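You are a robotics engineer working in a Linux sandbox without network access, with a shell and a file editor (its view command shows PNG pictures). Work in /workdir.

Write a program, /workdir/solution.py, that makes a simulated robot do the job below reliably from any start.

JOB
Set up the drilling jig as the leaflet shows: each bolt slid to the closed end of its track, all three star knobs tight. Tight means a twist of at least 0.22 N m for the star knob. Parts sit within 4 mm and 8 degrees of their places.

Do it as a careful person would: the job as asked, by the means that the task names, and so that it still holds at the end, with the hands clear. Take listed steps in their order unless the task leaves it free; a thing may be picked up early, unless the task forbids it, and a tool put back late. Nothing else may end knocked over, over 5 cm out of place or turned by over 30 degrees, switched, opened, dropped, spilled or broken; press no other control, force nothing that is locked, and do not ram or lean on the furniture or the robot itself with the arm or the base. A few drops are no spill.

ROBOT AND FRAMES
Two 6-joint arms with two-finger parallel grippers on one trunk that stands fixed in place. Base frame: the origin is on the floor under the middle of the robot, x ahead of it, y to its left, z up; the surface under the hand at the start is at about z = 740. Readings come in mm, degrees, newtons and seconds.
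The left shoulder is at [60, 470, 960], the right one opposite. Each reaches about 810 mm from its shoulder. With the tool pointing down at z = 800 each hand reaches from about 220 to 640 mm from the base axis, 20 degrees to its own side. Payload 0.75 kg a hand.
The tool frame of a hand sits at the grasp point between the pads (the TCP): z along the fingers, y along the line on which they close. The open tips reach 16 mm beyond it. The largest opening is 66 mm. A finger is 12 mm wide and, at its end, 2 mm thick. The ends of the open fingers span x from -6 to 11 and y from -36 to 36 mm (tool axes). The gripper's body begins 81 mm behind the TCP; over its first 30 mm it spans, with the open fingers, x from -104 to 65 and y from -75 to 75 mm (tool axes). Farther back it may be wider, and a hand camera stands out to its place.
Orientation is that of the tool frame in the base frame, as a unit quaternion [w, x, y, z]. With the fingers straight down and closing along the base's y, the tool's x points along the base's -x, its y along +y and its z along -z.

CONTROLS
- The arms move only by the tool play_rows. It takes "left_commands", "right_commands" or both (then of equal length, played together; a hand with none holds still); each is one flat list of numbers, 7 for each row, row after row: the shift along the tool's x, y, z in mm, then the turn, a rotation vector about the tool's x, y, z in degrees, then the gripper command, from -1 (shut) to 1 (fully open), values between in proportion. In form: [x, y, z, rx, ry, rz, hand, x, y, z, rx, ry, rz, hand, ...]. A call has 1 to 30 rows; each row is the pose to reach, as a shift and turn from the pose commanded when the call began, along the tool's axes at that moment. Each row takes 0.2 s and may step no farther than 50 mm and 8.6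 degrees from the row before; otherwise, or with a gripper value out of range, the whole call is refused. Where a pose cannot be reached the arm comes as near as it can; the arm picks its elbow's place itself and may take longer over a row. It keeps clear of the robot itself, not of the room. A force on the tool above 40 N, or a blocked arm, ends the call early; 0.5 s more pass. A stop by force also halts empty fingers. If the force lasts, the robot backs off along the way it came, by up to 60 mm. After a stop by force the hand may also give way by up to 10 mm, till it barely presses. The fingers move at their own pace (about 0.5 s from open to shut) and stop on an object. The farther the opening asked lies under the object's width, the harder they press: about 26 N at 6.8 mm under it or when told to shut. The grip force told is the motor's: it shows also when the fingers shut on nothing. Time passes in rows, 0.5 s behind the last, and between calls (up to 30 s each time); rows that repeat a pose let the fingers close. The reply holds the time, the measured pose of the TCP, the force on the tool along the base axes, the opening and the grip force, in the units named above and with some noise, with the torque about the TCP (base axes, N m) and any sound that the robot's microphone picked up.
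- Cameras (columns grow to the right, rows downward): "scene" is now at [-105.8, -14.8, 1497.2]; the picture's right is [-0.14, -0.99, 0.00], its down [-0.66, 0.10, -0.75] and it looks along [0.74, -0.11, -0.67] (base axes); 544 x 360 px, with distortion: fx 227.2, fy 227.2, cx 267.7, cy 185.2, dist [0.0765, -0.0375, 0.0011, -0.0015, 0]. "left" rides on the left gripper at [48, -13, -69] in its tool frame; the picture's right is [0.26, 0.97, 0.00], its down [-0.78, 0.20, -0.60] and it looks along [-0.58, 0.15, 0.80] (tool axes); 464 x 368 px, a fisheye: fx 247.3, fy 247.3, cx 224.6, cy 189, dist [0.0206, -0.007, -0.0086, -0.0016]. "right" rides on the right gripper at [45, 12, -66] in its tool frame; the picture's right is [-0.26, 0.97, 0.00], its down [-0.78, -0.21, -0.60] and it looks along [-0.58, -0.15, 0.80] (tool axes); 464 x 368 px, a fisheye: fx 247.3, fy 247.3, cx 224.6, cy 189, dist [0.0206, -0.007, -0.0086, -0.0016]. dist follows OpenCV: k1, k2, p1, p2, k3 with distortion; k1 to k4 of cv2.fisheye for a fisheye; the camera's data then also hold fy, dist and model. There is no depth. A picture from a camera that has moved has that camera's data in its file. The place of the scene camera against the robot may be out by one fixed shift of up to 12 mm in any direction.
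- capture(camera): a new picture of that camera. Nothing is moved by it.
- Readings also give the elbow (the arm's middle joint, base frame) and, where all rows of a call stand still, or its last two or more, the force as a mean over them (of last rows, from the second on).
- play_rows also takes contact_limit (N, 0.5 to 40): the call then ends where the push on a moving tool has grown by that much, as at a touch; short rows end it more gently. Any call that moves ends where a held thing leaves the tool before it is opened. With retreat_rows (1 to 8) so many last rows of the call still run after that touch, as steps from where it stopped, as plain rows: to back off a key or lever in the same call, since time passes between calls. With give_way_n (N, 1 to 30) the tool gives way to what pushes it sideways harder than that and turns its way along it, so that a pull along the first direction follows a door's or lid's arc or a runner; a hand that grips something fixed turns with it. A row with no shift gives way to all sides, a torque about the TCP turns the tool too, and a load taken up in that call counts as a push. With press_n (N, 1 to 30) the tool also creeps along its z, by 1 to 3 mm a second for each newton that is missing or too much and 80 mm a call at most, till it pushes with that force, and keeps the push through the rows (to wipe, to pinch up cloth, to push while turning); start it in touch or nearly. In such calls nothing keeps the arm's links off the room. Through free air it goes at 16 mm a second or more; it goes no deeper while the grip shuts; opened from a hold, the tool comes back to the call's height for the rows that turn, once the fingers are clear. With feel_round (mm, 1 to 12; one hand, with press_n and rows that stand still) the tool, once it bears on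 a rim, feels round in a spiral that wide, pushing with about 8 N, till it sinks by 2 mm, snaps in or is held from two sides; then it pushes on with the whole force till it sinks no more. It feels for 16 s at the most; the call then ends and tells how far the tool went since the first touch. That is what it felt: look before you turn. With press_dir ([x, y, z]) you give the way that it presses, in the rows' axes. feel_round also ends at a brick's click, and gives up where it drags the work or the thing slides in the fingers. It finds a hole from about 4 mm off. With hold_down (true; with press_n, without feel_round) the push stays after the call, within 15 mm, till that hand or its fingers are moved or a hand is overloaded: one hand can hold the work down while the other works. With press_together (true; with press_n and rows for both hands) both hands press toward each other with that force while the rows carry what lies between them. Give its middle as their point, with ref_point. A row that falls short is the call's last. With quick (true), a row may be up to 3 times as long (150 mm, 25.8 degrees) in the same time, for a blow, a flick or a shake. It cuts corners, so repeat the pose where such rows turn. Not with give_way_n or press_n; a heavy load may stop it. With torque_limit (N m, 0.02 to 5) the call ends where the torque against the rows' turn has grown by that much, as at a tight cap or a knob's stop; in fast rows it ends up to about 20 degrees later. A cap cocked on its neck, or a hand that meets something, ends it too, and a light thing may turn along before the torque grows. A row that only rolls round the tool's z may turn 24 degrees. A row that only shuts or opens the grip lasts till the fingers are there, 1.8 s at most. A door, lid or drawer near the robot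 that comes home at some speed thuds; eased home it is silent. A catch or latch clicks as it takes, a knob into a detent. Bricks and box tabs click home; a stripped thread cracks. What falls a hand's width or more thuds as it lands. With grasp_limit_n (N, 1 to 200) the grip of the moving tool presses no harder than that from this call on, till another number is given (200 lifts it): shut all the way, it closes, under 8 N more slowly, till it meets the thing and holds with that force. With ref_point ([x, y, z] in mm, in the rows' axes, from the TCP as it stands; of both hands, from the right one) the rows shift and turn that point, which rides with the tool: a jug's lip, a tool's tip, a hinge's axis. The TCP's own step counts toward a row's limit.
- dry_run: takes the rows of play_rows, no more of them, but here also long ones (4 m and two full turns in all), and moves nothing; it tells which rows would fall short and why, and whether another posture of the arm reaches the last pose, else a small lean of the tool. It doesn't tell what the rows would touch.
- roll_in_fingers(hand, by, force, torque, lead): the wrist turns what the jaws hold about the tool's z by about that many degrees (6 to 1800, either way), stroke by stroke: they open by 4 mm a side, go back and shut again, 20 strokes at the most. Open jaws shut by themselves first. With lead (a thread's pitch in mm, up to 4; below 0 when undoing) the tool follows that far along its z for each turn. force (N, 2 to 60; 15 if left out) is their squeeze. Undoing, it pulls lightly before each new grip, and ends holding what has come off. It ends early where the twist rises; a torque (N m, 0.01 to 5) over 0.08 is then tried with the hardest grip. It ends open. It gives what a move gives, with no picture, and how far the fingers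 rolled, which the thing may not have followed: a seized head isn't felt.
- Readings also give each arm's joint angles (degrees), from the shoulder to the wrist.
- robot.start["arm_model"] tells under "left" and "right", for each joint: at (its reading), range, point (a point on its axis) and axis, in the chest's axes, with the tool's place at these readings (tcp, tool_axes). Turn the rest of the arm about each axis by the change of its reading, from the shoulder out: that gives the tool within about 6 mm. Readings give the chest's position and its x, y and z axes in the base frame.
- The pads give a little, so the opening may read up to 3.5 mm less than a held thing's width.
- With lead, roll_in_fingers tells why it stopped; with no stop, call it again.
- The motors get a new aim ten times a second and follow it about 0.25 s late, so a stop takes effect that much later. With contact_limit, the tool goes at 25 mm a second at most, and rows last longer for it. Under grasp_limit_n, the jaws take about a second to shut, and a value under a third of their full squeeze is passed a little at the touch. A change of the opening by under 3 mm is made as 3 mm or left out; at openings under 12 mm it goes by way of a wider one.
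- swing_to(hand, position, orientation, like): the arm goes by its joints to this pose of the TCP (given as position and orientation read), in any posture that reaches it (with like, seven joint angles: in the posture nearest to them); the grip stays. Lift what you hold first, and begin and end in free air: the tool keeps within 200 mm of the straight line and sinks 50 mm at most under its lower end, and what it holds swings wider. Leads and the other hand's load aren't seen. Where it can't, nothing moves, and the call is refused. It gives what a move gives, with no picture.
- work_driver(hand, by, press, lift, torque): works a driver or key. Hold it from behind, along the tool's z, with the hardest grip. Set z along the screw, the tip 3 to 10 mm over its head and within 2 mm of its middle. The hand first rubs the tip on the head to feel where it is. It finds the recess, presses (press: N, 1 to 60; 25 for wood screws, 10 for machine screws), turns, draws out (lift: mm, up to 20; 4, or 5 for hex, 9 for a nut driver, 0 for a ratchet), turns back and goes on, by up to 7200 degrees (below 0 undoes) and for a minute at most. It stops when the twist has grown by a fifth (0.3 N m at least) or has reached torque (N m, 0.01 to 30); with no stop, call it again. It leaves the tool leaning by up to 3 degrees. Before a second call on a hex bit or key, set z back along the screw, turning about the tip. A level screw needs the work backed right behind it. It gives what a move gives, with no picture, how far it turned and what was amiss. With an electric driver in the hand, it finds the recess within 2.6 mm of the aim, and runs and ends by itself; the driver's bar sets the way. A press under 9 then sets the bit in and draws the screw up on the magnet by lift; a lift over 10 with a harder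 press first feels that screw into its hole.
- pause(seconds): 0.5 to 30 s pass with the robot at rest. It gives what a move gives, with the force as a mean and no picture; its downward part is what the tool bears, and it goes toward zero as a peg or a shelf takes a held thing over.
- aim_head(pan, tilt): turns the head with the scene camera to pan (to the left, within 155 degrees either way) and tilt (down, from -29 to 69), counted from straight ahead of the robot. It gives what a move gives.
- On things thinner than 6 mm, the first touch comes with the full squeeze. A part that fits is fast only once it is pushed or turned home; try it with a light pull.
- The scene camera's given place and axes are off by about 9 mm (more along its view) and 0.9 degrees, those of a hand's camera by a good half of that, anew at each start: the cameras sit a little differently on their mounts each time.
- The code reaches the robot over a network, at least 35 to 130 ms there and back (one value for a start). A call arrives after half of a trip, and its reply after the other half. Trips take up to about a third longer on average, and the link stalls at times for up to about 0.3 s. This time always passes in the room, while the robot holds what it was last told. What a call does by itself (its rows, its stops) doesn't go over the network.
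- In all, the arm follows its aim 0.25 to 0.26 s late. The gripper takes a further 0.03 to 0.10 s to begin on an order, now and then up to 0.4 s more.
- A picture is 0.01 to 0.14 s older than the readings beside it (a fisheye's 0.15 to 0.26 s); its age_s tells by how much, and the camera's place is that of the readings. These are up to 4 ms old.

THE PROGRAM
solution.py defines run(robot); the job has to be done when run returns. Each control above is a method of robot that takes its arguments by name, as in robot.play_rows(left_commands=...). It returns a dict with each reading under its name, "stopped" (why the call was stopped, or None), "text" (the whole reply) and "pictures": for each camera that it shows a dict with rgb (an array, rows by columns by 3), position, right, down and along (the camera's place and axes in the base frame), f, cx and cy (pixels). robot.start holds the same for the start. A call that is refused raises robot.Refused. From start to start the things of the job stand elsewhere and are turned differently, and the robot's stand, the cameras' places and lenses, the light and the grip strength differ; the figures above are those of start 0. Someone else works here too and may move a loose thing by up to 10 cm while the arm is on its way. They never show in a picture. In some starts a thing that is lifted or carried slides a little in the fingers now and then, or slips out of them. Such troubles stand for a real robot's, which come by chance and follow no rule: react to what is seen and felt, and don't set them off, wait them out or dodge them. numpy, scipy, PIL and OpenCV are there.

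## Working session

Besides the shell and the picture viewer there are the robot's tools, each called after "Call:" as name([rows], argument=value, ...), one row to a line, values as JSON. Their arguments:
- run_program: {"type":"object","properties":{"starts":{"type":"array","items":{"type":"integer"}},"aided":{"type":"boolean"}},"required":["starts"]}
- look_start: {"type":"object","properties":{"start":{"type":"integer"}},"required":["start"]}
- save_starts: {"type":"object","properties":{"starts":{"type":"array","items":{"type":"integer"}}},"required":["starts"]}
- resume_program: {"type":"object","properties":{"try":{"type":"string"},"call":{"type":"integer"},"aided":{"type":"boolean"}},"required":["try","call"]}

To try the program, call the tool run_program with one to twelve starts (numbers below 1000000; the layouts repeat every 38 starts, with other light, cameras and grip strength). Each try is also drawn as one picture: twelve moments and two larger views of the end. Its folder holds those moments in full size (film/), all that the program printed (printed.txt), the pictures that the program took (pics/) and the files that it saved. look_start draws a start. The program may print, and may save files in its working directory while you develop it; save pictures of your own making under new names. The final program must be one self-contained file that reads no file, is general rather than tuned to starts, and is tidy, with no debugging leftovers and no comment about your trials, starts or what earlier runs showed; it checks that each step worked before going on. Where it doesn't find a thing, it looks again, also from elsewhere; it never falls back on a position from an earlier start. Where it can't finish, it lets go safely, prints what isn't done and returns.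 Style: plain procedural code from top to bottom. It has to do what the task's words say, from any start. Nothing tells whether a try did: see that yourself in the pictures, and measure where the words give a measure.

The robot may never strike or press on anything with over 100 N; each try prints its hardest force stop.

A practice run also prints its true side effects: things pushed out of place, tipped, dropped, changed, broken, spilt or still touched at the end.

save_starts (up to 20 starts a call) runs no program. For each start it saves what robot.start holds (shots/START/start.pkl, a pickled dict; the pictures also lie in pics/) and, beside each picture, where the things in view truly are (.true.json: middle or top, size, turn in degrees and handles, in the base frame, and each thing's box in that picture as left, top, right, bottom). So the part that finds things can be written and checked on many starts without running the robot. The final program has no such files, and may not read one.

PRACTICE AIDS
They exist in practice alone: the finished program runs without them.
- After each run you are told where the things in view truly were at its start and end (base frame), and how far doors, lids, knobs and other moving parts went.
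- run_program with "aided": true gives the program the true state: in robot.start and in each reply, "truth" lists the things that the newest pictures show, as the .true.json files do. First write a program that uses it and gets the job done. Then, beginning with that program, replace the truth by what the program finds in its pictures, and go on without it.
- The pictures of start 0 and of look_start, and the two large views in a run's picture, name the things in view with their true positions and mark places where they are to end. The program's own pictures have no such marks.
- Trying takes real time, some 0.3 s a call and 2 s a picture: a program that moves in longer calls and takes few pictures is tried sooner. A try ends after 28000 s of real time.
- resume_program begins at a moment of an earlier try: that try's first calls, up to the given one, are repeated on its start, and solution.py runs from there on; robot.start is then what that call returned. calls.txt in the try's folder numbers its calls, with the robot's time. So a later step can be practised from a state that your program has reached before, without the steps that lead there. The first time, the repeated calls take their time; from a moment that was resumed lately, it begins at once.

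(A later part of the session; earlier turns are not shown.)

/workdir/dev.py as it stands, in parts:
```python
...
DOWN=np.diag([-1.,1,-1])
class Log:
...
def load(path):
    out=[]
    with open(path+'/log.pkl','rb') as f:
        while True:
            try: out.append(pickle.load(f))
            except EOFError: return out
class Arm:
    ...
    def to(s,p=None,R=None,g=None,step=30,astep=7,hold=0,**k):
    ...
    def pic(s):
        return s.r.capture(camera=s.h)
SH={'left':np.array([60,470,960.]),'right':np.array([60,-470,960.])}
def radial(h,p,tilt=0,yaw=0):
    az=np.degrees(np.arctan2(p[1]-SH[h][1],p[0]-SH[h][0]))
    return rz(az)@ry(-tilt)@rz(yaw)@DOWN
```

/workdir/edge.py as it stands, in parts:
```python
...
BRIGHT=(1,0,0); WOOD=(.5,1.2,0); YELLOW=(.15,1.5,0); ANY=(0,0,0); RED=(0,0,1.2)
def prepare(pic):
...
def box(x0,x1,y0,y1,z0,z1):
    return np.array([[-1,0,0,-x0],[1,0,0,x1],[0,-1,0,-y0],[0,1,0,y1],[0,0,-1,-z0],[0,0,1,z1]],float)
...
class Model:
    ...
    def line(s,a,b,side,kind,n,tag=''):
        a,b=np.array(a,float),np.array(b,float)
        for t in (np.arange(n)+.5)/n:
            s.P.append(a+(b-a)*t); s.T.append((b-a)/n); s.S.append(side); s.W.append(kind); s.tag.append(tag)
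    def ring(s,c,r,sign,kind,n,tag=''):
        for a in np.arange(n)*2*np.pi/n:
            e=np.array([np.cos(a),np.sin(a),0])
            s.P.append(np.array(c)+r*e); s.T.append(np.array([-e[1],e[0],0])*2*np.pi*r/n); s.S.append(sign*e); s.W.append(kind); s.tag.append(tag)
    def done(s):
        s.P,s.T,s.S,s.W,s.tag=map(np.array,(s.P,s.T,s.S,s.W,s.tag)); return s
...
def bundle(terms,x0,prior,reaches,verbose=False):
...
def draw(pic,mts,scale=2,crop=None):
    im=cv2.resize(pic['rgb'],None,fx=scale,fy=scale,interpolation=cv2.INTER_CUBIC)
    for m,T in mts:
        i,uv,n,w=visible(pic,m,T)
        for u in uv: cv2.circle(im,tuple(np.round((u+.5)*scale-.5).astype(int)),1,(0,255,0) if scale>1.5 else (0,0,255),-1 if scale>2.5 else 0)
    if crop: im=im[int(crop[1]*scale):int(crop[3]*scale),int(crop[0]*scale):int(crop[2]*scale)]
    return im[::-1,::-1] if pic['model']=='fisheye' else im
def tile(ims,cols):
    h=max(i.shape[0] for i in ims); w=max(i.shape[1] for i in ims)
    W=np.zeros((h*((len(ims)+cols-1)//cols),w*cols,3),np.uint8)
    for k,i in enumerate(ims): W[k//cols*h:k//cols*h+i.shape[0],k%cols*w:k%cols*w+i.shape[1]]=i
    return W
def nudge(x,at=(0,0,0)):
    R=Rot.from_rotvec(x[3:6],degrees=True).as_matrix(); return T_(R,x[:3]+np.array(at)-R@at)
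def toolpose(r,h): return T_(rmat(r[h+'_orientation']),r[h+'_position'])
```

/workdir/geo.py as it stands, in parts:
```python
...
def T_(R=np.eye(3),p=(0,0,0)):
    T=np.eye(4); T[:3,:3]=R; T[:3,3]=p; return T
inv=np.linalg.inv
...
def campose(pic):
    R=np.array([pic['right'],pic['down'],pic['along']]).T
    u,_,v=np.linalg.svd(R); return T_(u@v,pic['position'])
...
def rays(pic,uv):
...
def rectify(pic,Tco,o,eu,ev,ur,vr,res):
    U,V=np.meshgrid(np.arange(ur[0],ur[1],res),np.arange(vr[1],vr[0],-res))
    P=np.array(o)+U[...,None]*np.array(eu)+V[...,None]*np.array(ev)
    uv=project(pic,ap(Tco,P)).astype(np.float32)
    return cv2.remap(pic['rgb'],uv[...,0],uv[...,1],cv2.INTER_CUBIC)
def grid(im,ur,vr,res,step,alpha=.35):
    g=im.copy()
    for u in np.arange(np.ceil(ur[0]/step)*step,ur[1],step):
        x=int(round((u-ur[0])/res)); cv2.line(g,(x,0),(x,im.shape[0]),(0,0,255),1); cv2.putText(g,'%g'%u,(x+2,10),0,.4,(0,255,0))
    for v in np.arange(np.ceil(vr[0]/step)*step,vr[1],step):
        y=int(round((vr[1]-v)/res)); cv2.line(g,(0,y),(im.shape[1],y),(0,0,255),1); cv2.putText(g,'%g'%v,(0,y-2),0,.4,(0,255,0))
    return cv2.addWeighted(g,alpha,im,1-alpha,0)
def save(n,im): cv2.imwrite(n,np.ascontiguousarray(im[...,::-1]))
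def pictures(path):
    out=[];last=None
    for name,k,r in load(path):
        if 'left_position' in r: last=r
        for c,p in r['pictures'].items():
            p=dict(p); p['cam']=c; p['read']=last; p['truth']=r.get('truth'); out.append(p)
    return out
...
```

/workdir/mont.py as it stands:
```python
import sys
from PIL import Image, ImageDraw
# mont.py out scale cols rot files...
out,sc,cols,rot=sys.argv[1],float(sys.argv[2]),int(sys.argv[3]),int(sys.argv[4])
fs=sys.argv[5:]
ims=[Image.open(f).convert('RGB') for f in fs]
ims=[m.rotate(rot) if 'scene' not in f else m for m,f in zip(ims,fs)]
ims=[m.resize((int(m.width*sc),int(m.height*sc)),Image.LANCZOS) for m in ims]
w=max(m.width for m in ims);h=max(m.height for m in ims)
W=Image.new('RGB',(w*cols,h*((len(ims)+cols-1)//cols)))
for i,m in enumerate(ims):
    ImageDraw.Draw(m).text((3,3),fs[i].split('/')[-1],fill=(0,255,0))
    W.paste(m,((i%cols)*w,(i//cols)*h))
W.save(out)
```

View /workdir/tmp/a.png

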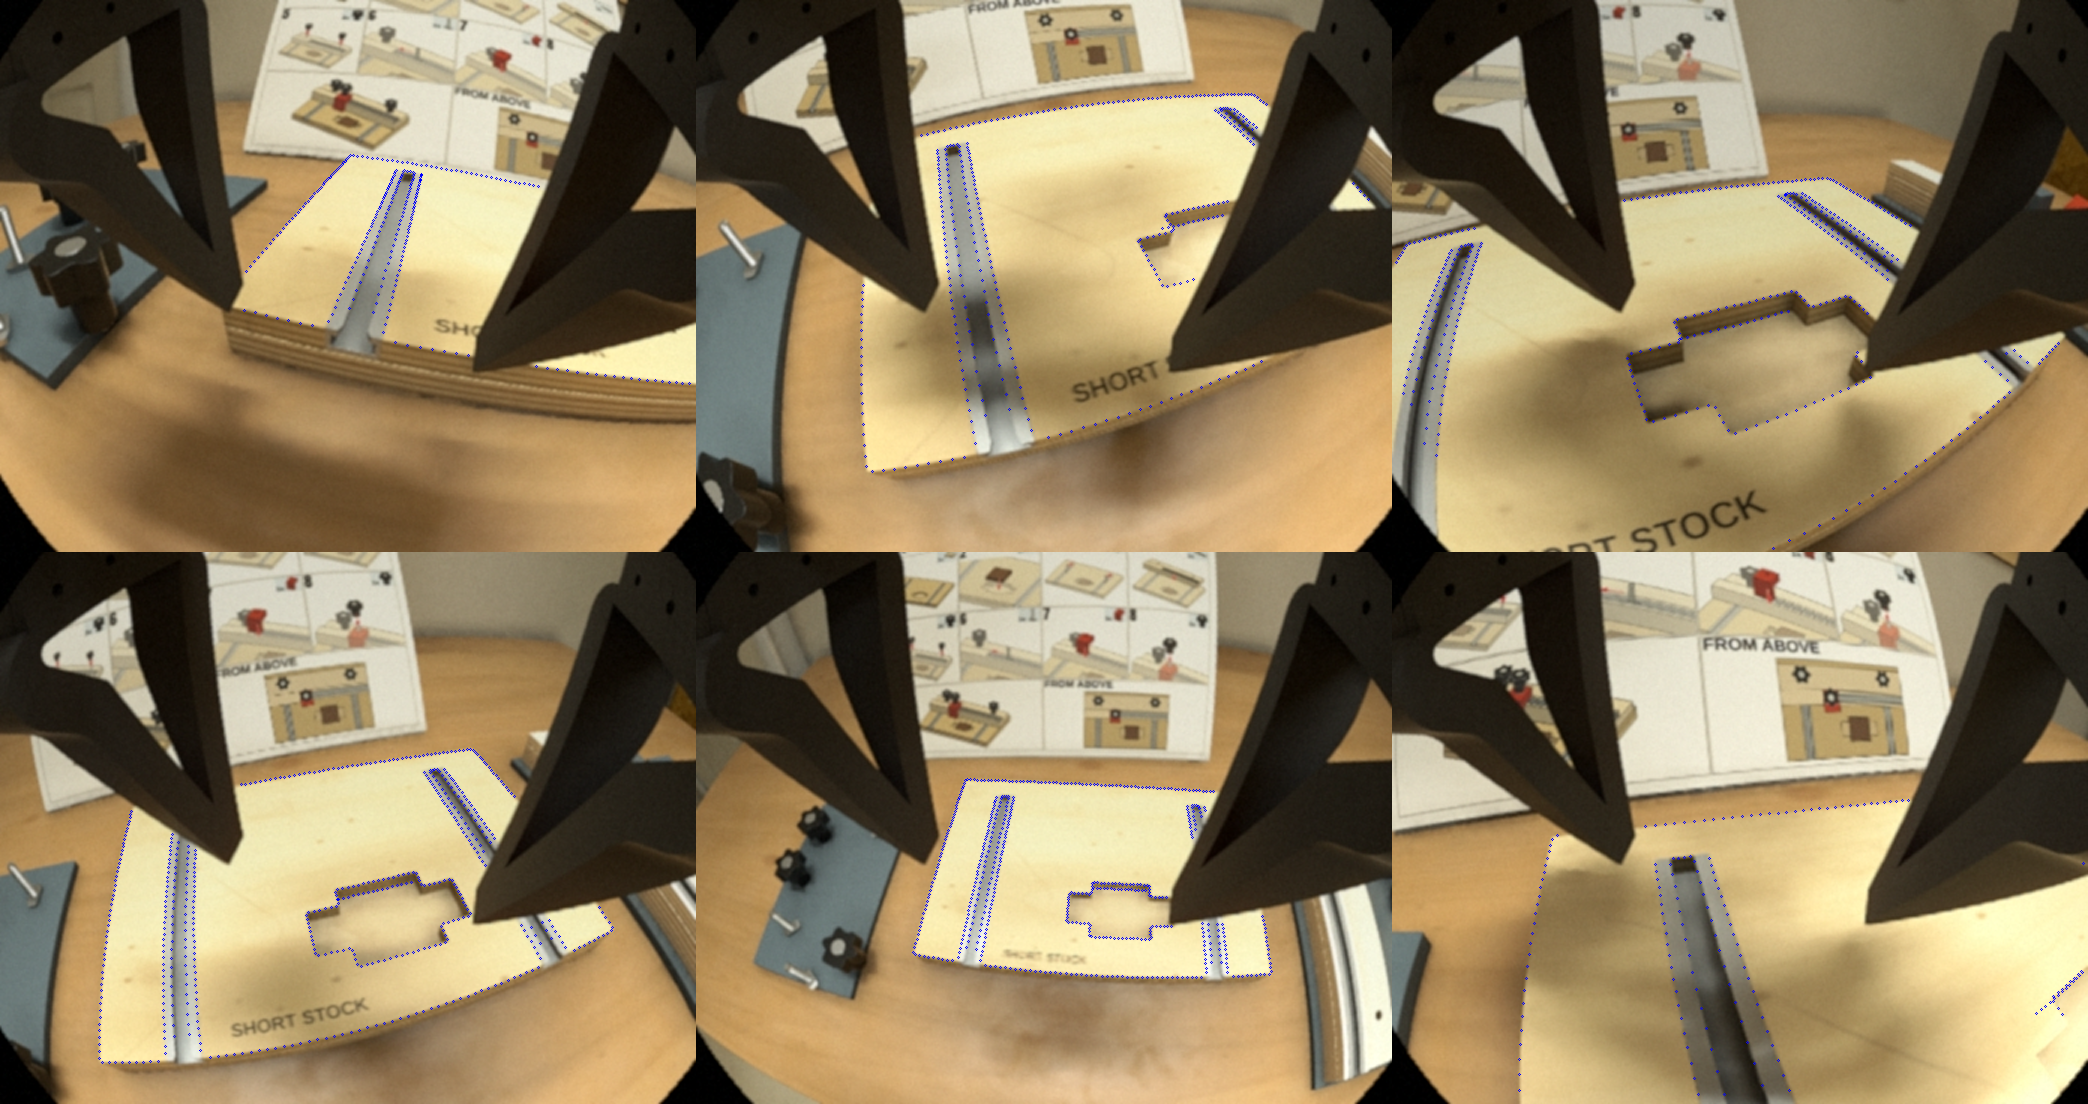

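```bash
cd /workdir; cat > t3.py <<'E'
from edge import *
from functools import lru_cache
P=pictures('runs/007_start1')
B=T_(rz(180),[500,-169,749])
D0=dict(y0=-40.5,y1=-12,y2=40.5,hf=18,ty=-26,tw=9.5,sw=4.3,end=-55,ha=-100,hb=100,hy=18,hr=5,fl=150,fr=150)
@lru_cache(50)
def fence(vals):
    d=type('D',(),dict(zip(D0,vals))); m=Model(); z=32
    m.solids=[box(-150,150,d.y0,d.y1,0,z),box(-d.fl,d.fr,d.y1-1,d.y2,0,d.hf)]
    m.line([-150,d.y0,z],[150,d.y0,z],[0,1,0],BRIGHT,75)
    m.line([-150,d.y1,z],[150,d.y1,z],[0,-1,0],BRIGHT,75)
    m.line([-d.fl,d.y1,d.hf],[d.fr,d.y1,d.hf],[0,1,0],BRIGHT,75)
    m.line([-d.fl,d.y2,d.hf],[d.fr,d.y2,d.hf],[0,-1,0],BRIGHT,75)
    m.line([-150,d.y0,z],[-150,d.y1,z],[1,0,0],BRIGHT,10)
    m.line([-d.fl,d.y1,d.hf],[-d.fl,d.y2,d.hf],[1,0,0],BRIGHT,15)
    m.line([d.fr,d.y1,d.hf],[d.fr,d.y2,d.hf],[-1,0,0],BRIGHT,15)
    m.line([150,d.y0,z],[150,d.ty-d.tw,z],[-1,0,0],BRIGHT,3)
    m.line([150,d.y1,z],[150,d.ty+d.tw,z],[-1,0,0],BRIGHT,3)
    m.line([150,d.y0,0],[150,d.y2,0],[0,0,1],(0,.7,1),20)
    m.line([150,d.y0,0],[150,d.y0,z],[0,1,0],ANY,10)
    m.line([d.fr,d.y2,0],[d.fr,d.y2,d.hf],[0,1,0],ANY,6)
    m.line([-150,d.y2,0],[150,d.y2,0],[0,0,1],(0,.7,1),50)
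    for s in (-1,1):
        m.line([d.end,d.ty+s*d.tw,z],[148,d.ty+s*d.tw,z],[0,s,0],WOOD,50)
        m.line([d.end,d.ty+s*d.sw,z],[140,d.ty+s*d.sw,z],[0,s,0],ANY,30)
    m.line([d.end,d.ty-d.sw,z],[d.end,d.ty+d.sw,z],[-1,0,0],BRIGHT,4)
    for h in (d.ha,d.hb): m.ring([h,d.hy,d.hf],d.hr,1,BRIGHT,16)
    return m.done()
if __name__=='__main__':
    ids=[17,22,25,26,27,28]
    for i in ids: prepare(P[i])
    def camT(p,x):
        tool=toolpose(p['read'],p['cam']); return inv(nudge(x,tool[:3,3])@campose(p))
    m=fence(tuple(D0.values())); X=[]
    for i in ids:
        p=P[i]; best=None; rng=np.random.default_rng(0)
        for k in range(22):
            x0=rng.normal(size=6)*([4]*3+[1.5]*3)*(k>0)
            x,f,sd=bundle(lambda x:[(p,m,camT(p,x)@B)],x0,[6]*3+[4]*3,[20,12,8,5,3,2])
            if best is None or f>best[1]: best=x,f
        print(i,best); X.append(best[0])
    n=len(ids)
    x,f,sd=bundle(lambda x:[(P[i],fence(tuple(x[6*n:])),camT(P[i],x[6*k:6*k+6])@B) for k,i in enumerate(ids)],np.r_[np.ravel(X),list(D0.values())],([6]*3+[4]*3)*n+[.01,10,.01]+[10]*(len(D0)-3),[14,12,10,10,8,6,5,4,3,2,2],False)
    print(f,x[:6*n].reshape(-1,6)); print({k:round(float(v),2) for k,v in zip(D0,x[6*n:])},sd[6*n:])
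    TT={i:camT(P[i],x[6*k:6*k+6])@B for k,i in enumerate(ids)}
    save('tmp/a.png',tile([draw(P[i],[(fence(tuple(x[6*n:])),TT[i])],1.5) for k,i in enumerate(ids)],3))
    TB=pickle.load(open('tmp/baseT.pkl','rb')); ims=[]
    a=(-46,-6),(10,38),.08; ims.append(grid(rectify(P[28],TT[28],[150,0,0],[0,1,0],[0,0,1],*a),*a,5,.2))
    a=(-46,-6),(-155,-127),.08; ims.append(grid(rectify(P[27],TT[27],[0,0,32],[0,1,0],[-1,0,0],*a),*a,5,.2))
    a=(-120,-80),(4,32),.08
    for i in (10,11): ims.append(grid(rectify(prepare(P[i]),TB[i],[0,-100,0],[1,0,0],[0,0,1],*a),*a,5,.2))
    a=(-120,-80),(-108,-80),.08
    for i in (11,12): ims.append(grid(rectify(prepare(P[i]),TB[i],[0,0,26],[1,0,0],[0,1,0],*a),*a,5,.2))
    save('tmp/b.png',tile(ims,3))
E
time python3 t3.py
```

```text
17 (array([  3. ,  -1.2, -10.4,   0.9,  -1.7,   0.4]), np.float64(0.529226129919399))
22 (array([-10.3,   3.2,   0.3,  -2.1,  -0.2,   1.1]), np.float64(0.6955442485321665))
25 (array([11.1, 10. , -9.9,  0.9, -1.3,  0.7]), np.float64(0.6611790207859483))
26 (array([ 4.3, 11.9, -6.5, -2.9, -1. ,  0.7]), np.float64(0.5712581561530218))
27 (array([ 4.6,  8.7, -6.1, -2.2, -0.9,  1.1]), np.float64(0.5643419089207093))
28 (array([ 3.8, 12.5,  1.1,  0.4, -0.5,  1.8]), np.float64(0.6342278554573381))
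0.7397306827089827 [[  4.3  -2.3 -12.7   1.2  -1.5   0.4]
 [-10.3   3.9   1.1  -2.6  -0.1   1.2]
 [  3.1   6.7  -3.8   0.9  -0.6   0.9]
 [  4.6   1.5  -4.6   2.2  -0.6   0.7]
 [  4.4   5.7  -5.    1.3  -0.8   1.1]
 [  2.2  12.1   1.1   0.8  -0.5   1.8]]
{'y0': -40.5, 'y1': -9.83, 'y2': 40.5, 'hf': 17.73, 'ty': -25.24, 'tw': 9.77, 'sw': 4.47, 'end': -51.12, 'ha': -98.82, 'hb': 100.0, 'hy': 20.67, 'hr': 4.68, 'fl': 148.74, 'fr': 151.81} [0.  0.1 0.  0.2 0.1 0.1 0.1 1.  1.  0.5 0.3 0.2 1.  0.3]
real	0m4.559s
user	0m5.562s
sys	0m0.116s
```

View /workdir/tmp/a.png

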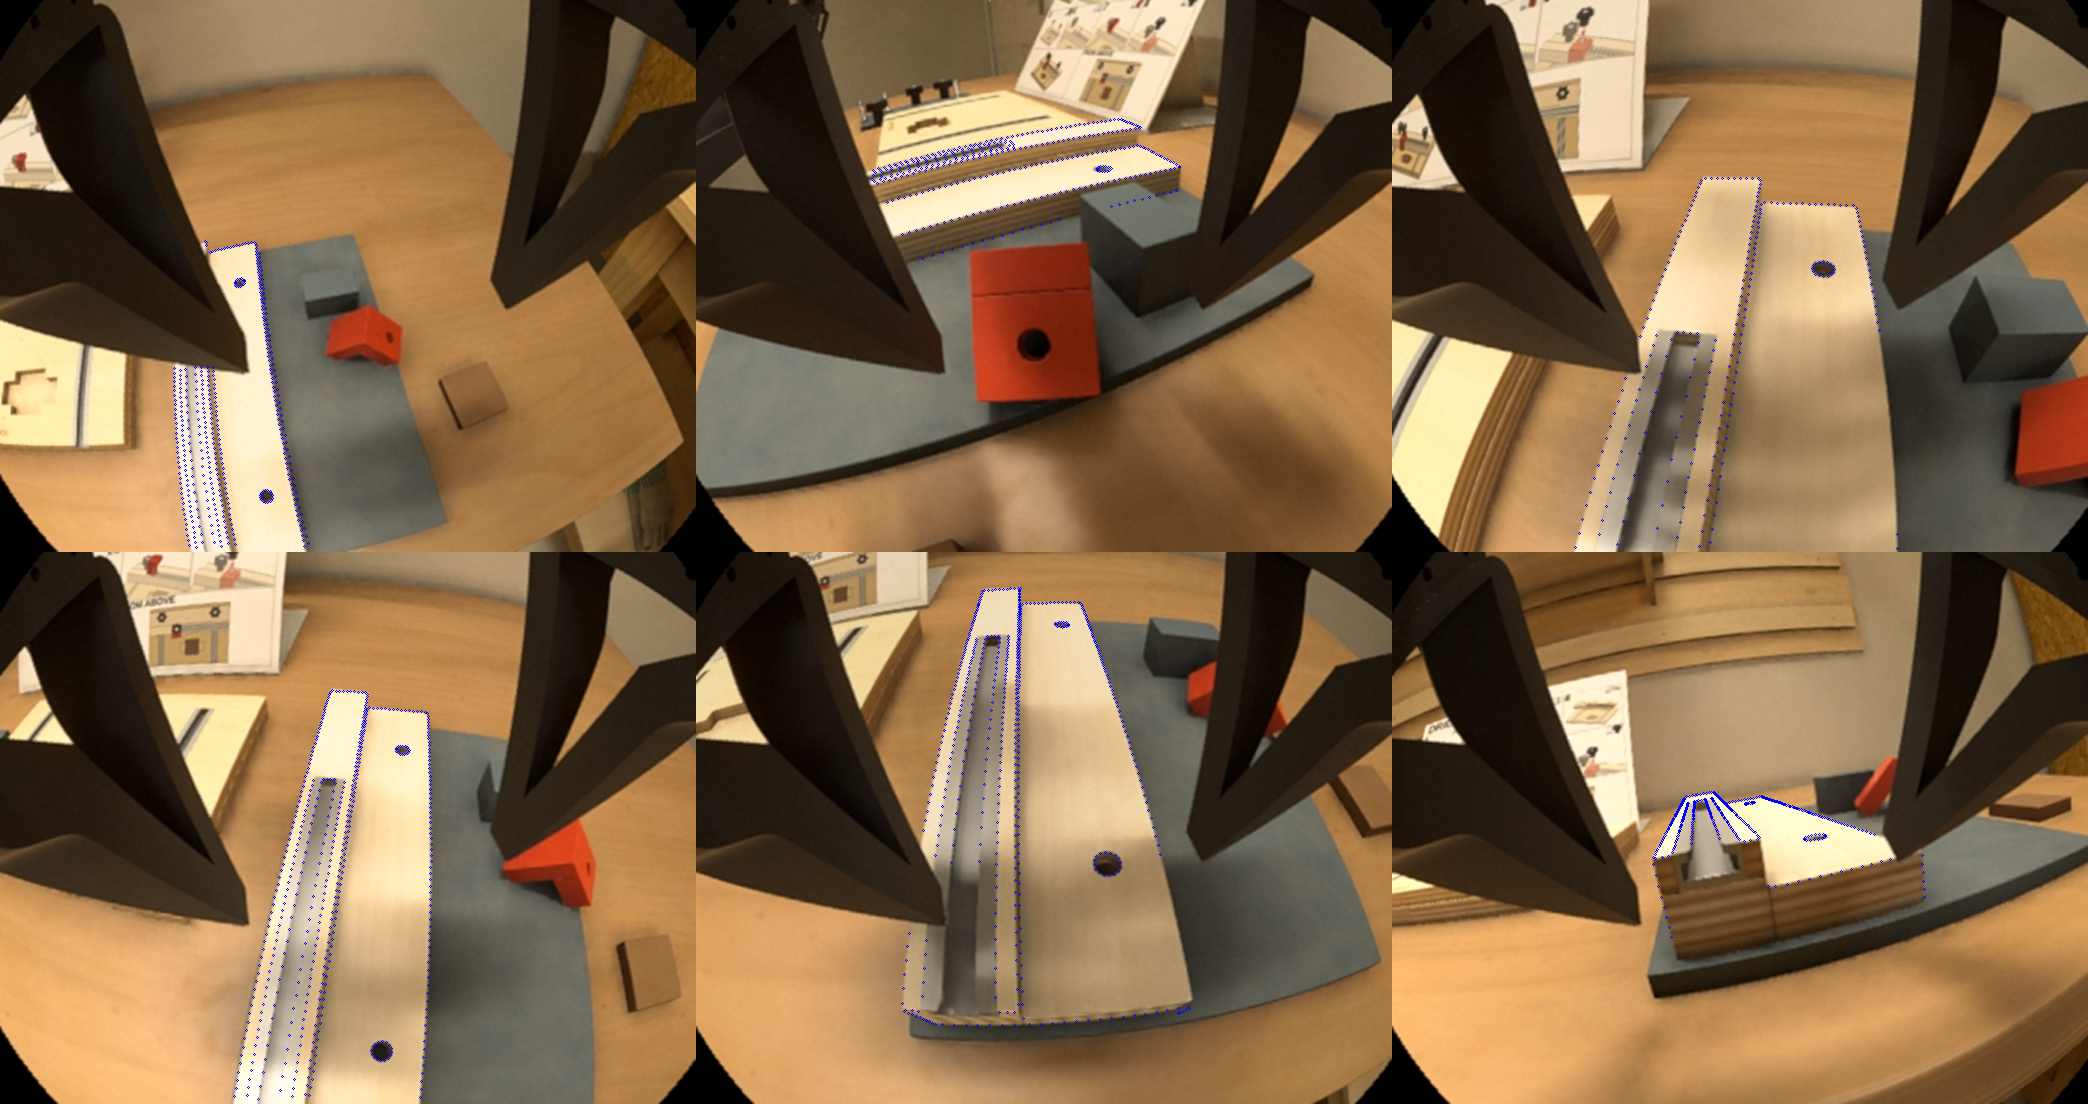

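View /workdir/tmp/b.png

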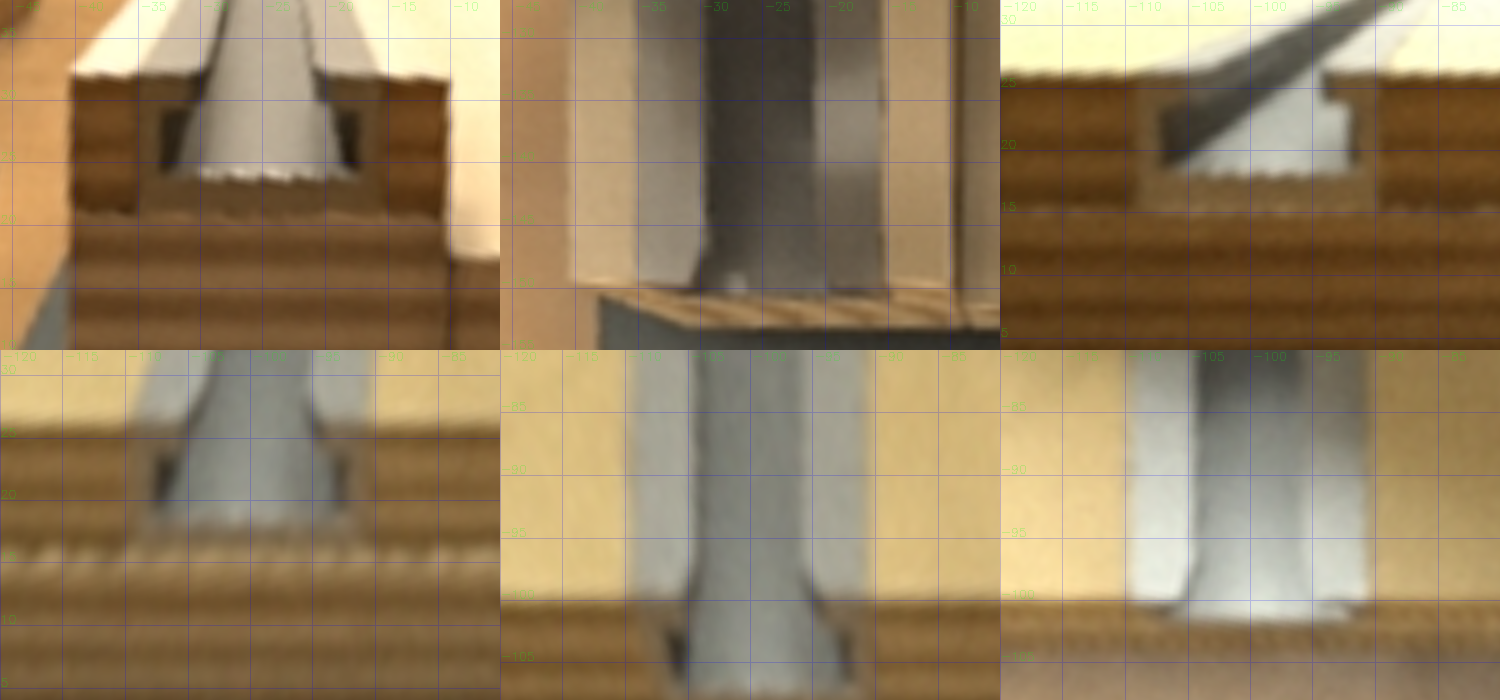

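```bash
cd /workdir; cat > solution.py <<'E'
import sys; sys.path.insert(0,'/workdir')
from dev import *
def run(robot):
    robot=Log(robot); t0=time.time(); print(t0)
    A={h:Arm(robot,h) for h in ('left','right')}
    b=[t for t in robot.start['truth'] if t['name']=='jig base'][0]['centre']
    for h,s in (('left',1),('right',-1)): A[h].to([330,s*470,960],DOWN)
    for h,s in (('left',1),('right',-1)):
        a=A[h]; S=SH[h]; az=np.arctan2(b[1]-S[1],b[0]-S[0]); e=np.array([np.cos(az),np.sin(az),0]); t=np.cross([0,0,1],e)
        def at(r,side,z): return S*[1,1,0]+r*e+side*t+[0,0,z]
        def view(p,tilt,yaw,g=1,via=None):
            R=radial(h,p,tilt,yaw)
            if via is not None: a.to(p+via[:3],Rot.from_rotvec(via[3:],degrees=True).as_matrix()@R,g=g)
            a.to(p,R,g=g,hold=3); a.pic()
        for g in (1,.3,-.4,-1): view(at(560,0,820),0,0,g)
        for via in ([*(30*e),0,0,0],[*(-30*e),0,0,0],[*(30*t),0,0,0],[*(-30*t),0,0,0],[0,0,0,*(8*e)],[0,0,0,*(-8*e)],[0,0,0,*(8*t)],[0,0,0,*(-8*t)]):
            view(at(540,0,850),5,0,1,np.array(via))
        view(at(450,0,950),0,0); view(at(560,90,860),10,-50); view(at(560,-90,860),10,50)
        view(at(590,0,830),35,0); view(at(680,0,880),30,0)
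        a.to(at(450,0,950),radial(h,at(450,0,950))); a.to([330,s*470,960],DOWN)
    robot.aim_head(pan=0,tilt=55); robot.capture(camera='scene')
    print(time.time())
E
```

```text
(no output)
```

Call:
run_program(starts=[7,13,19], aided=true)

```text
start 7: the program ran to its end; ended at 105 s after 92 calls; force stops 0; side effects: none; picture: runs/008_start7/film.png
truly, at the start (base frame, mm): jig base middle [555.0, 80.0, 753.0], turned -90.0 degrees; backing insert middle [375.0, -261.0, 754.0], turned 157.0 degrees; jig fence middle [500.0, -169.0, 765.0], turned 180.0 degrees; fence stop middle [455.0, -350.0, 751.0], turned 70.0 degrees; track bolt middle [369.0, 403.0, 745.0], turned -6.0 degrees; track bolt middle [515.0, 323.0, 769.0], turned -90.0 degrees; track bolt middle [590.0, 346.0, 769.0], turned -76.0 degrees; star knob middle [427.0, 330.0, 767.0], turned -86.0 degrees; star knob middle [499.0, 385.0, 767.0], turned 134.0 degrees; star knob middle [617.0, 429.0, 767.0], turned 65.0 degrees; knob board middle [515.0, 360.0, 744.0], turned -90.0 degrees; fence board middle [500.0, -220.0, 761.0], turned -90.0 degrees
truly, at the end (base frame, mm): jig base middle [555.0, 80.0, 753.0], turned -90.0 degrees; backing insert middle [375.0, -261.0, 754.0], turned 157.0 degrees; jig fence middle [500.0, -169.0, 765.0], turned 180.0 degrees; fence stop middle [455.0, -350.0, 751.0], turned 70.0 degrees; track bolt middle [369.0, 403.0, 745.0], turned -6.0 degrees; track bolt middle [515.0, 323.0, 769.0], turned -90.0 degrees; track bolt middle [590.0, 346.0, 769.0], turned -76.0 degrees; star knob middle [427.0, 330.0, 767.0], turned -86.0 degrees; star knob middle [499.0, 385.0, 767.0], turned 134.0 degrees; star knob middle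 [617.0, 429.0, 767.0], turned 65.0 degrees; knob board middle [515.0, 360.0, 744.0], turned -90.0 degrees; fence board middle [500.0, -220.0, 761.0], turned -90.0 degrees
1798259661.3677447
1798259831.1328263

start 13: the program ran to its end; ended at 108 s after 92 calls; force stops 0; side effects: none; picture: runs/008_start13/film.png
truly, at the start (base frame, mm): jig base middle [527.0, 29.0, 753.0], turned 89.0 degrees; backing insert middle [409.0, -343.0, 754.0], turned -40.0 degrees; jig fence middle [500.0, -219.0, 765.0], turned -180.0 degrees; fence stop middle [402.0, -437.0, 751.0], turned 145.0 degrees; track bolt middle [421.0, 284.0, 769.0], turned 101.0 degrees; track bolt middle [500.0, 295.0, 769.0], turned -143.0 degrees; track bolt middle [590.0, 273.0, 769.0], turned -90.0 degrees; star knob middle [347.0, 342.0, 758.0], turned 60.0 degrees; star knob middle [471.0, 348.0, 767.0], turned 44.0 degrees; star knob middle [602.0, 374.0, 767.0], turned -87.0 degrees; fence board middle [500.0, -270.0, 761.0], turned -90.0 degrees; knob board middle [515.0, 310.0, 744.0], turned -90.0 degrees
truly, at the end (base frame, mm): jig base middle [527.0, 29.0, 753.0], turned 89.0 degrees; backing insert middle [409.0, -343.0, 754.0], turned -40.0 degrees; jig fence middle [500.0, -219.0, 765.0], turned -180.0 degrees; fence stop middle [402.0, -437.0, 751.0], turned 145.0 degrees; track bolt middle [421.0, 284.0, 769.0], turned 101.0 degrees; track bolt middle [500.0, 295.0, 769.0], turned -143.0 degrees; track bolt middle [590.0, 273.0, 769.0], turned -90.0 degrees; star knob middle [347.0, 342.0, 758.0], turned 60.0 degrees; star knob middle [471.0, 348.0, 767.0], turned 44.0 degrees; star knob middle [602.0, 374.0, 767.0], turned -87.0 degrees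; knob board middle [515.0, 310.0, 744.0], turned -90.0 degrees; fence board middle [500.0, -270.0, 761.0], turned -90.0 degrees
1798259660.3581996
1798259829.2066622

start 19: the program ran to its end; ended at 100 s after 92 calls; force stops 0; side effects: none; picture: runs/008_start19/film.png
truly, at the start (base frame, mm): jig base middle [510.0, 10.0, 753.0], turned 99.0 degrees; backing insert middle [624.0, -309.0, 754.0], turned -103.0 degrees; jig fence middle [500.0, -219.0, 765.0], turned 180.0 degrees; fence stop middle [573.0, -405.0, 751.0], turned 60.0 degrees; track bolt middle [372.0, 372.0, 745.0], turned -26.0 degrees; track bolt middle [515.0, 273.0, 769.0], turned -90.0 degrees; track bolt middle [590.0, 273.0, 769.0], turned -90.0 degrees; star knob middle [440.0, 348.0, 767.0], turned 90.0 degrees; star knob middle [502.0, 359.0, 767.0], turned 110.0 degrees; star knob middle [618.0, 379.0, 767.0], turned -104.0 degrees; knob board middle [515.0, 310.0, 744.0], turned -90.0 degrees; fence board middle [500.0, -270.0, 761.0], turned -90.0 degrees
truly, at the end (base frame, mm): jig base middle [510.0, 10.0, 753.0], turned 99.0 degrees; backing insert middle [624.0, -309.0, 754.0], turned -103.0 degrees; jig fence middle [500.0, -219.0, 765.0], turned 180.0 degrees; fence stop middle [573.0, -405.0, 751.0], turned 60.0 degrees; track bolt middle [372.0, 372.0, 745.0], turned -26.0 degrees; track bolt middle [515.0, 273.0, 769.0], turned -90.0 degrees; track bolt middle [590.0, 273.0, 769.0], turned -90.0 degrees; star knob middle [440.0, 348.0, 767.0], turned 90.0 degrees; star knob middle [502.0, 359.0, 767.0], turned 110.0 degrees; star knob middle [618.0, 379.0, 767.0], turned -104.0 degrees; knob board middle [515.0, 310.0, 744.0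], turned -90.0 degrees; fence board middle [500.0, -270.0, 761.0], turned -90.0 degrees
1798259660.3543367
1798259821.531679
```

```bash
cd /workdir; for D in $(ls -d runs/* | tail -3); do echo $D; cat $D/printed.txt; done; F=($(ls $D/pics/*_left.png)); G=($(ls $D/pics/*_right.png)); python3 mont.py tmp/a.png 1.2 3 180 ${F[1]} ${F[3]} ${F[4]} ${G[1]} ${G[3]} ${G[4]}
```

```text
runs/008_start13
1798259660.3581996
1798259829.2066622
runs/008_start19
1798259660.3543367
1798259821.531679
runs/008_start7
1798259661.3677447
1798259831.1328263
```

View /workdir/tmp/a.png

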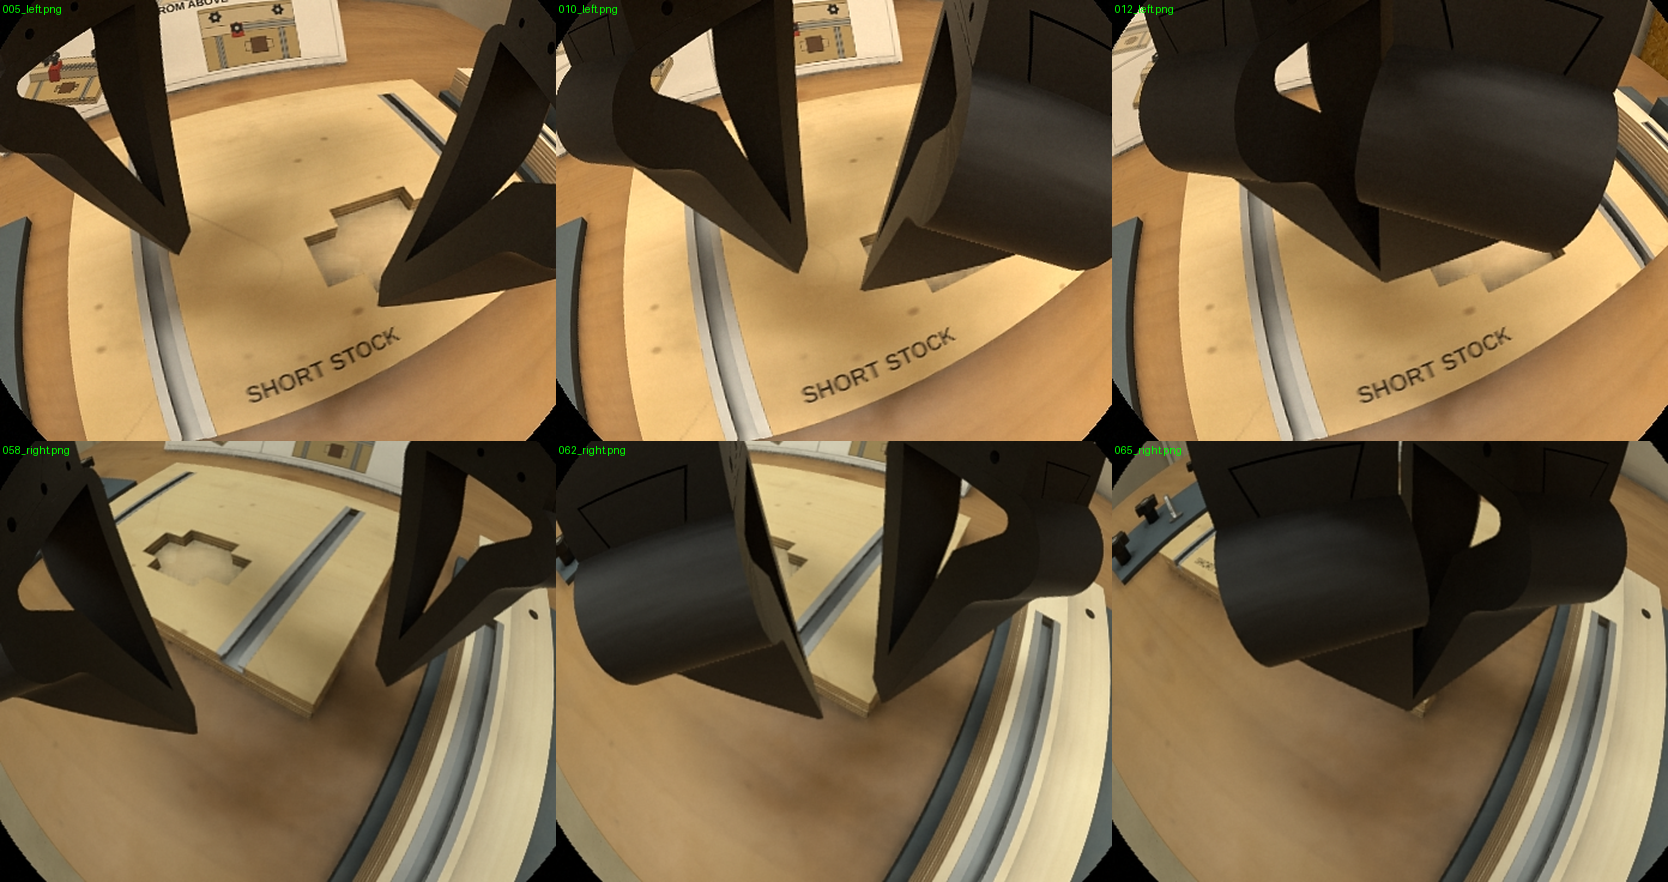

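```bash
cd /workdir; cat > t4.py <<'E'
from edge import *
from functools import lru_cache
def mount(p): return inv(toolpose(p['read'],p['cam']))@campose(p)
P=pictures('runs/008_start7')
L=[p for p in P if p['cam']=='left'][1:5]; R=[p for p in P if p['cam']=='right'][1:5]
print([p['read']['left_width'] for p in L]); print(np.round(mount(L[0]),3).tolist(),np.round(mount(R[0]),3).tolist())
for s in (0,1,5,9):
    d=pickle.load(open(f'shots/{s}/start.pkl','rb'))
    for h in ('left','right'):
        p=dict(d['pictures'][h],cam=h,read=d); print(s,h,mount(p)[:3,3],rv(mount(p)[:3,:3]),p['f'],p['cx'],p['cy'],p['dist'][0])
def un(x,y): return [463-((x+.5)/1.2-.5),367-((y+.5)/1.2-.5)]
def tri(p,a,b,w):
    M=mount(p); r=rays(p,[un(*a),un(*b)])@M[:3,:3].T
    t=np.linalg.lstsq(np.c_[r[0],-r[1]],[0,w,0],rcond=None)[0]; return M[:3,3]+t[0]*r[0],M[:3,3]+t[1]*r[1]
print(tri(L[0],(179,254),(380,306),66)); print(tri(L[0],(190,232),(381,278),66)); print(tri(L[0],(150,10),(483,35),66))
ims=[cv2.resize((255*(p['rgb']/255.)**.5).astype(np.uint8),None,fx=2,fy=2,interpolation=cv2.INTER_CUBIC)[::-1,::-1][:560] for p in (L[0],L[1])]
save('tmp/a.png',tile(ims,2))
E
python3 t4.py
```

```text
[66.0, 43.0, 20.1, 0.0]
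[[0.256, -0.776, -0.577, 47.747], [0.967, 0.207, 0.151, -13.085], [0.002, -0.596, 0.803, -68.473], [0.0, 0.0, 0.0, 1.0]] [[-0.256, -0.777, -0.576, 48.404], [0.967, -0.206, -0.153, 12.619], [0.0, -0.596, 0.803, -69.031], [0.0, 0.0, 0.0, 1.0]]
0 left [ 47.3 -12.  -68.4] [-31.1 -23.9  72.5] 247.3 224.6 189.0 0.0206
0 right [ 45.   12.6 -65.9] [-25.7 -33.3 100.9] 247.3 224.6 189.0 0.0206
1 left [ 48.2 -13.1 -68.3] [-31.1 -24.   72.4] 247.3 224.6 189.0 0.0206
1 right [ 47.9  12.  -69.4] [-25.7 -33.3 100.8] 247.3 224.6 189.0 0.0206
5 left [ 48.3 -12.5 -68.5] [-31.1 -24.1  72.4] 247.3 224.6 189.0 0.0206
5 right [ 48.9  13.1 -68.4] [-25.7 -33.4 100.9] 247.3 224.6 189.0 0.0206
9 left [ 47.9 -11.7 -68.1] [-31.2 -24.   72.5] 247.3 224.6 189.0 0.0206
9 right [ 48.3  13.5 -69.2] [-25.7 -33.3 100.9] 247.3 224.6 189.0 0.0206
(array([13.2, 32.6, 14.7]), array([ 13.9, -33.4,  15. ]))
(array([ 3.6, 33.1, 15.6]), array([  4. , -32.9,  15.8]))
(array([ -7. ,  31.6, -55. ]), array([ -7.4, -34.3, -56.9]))
```

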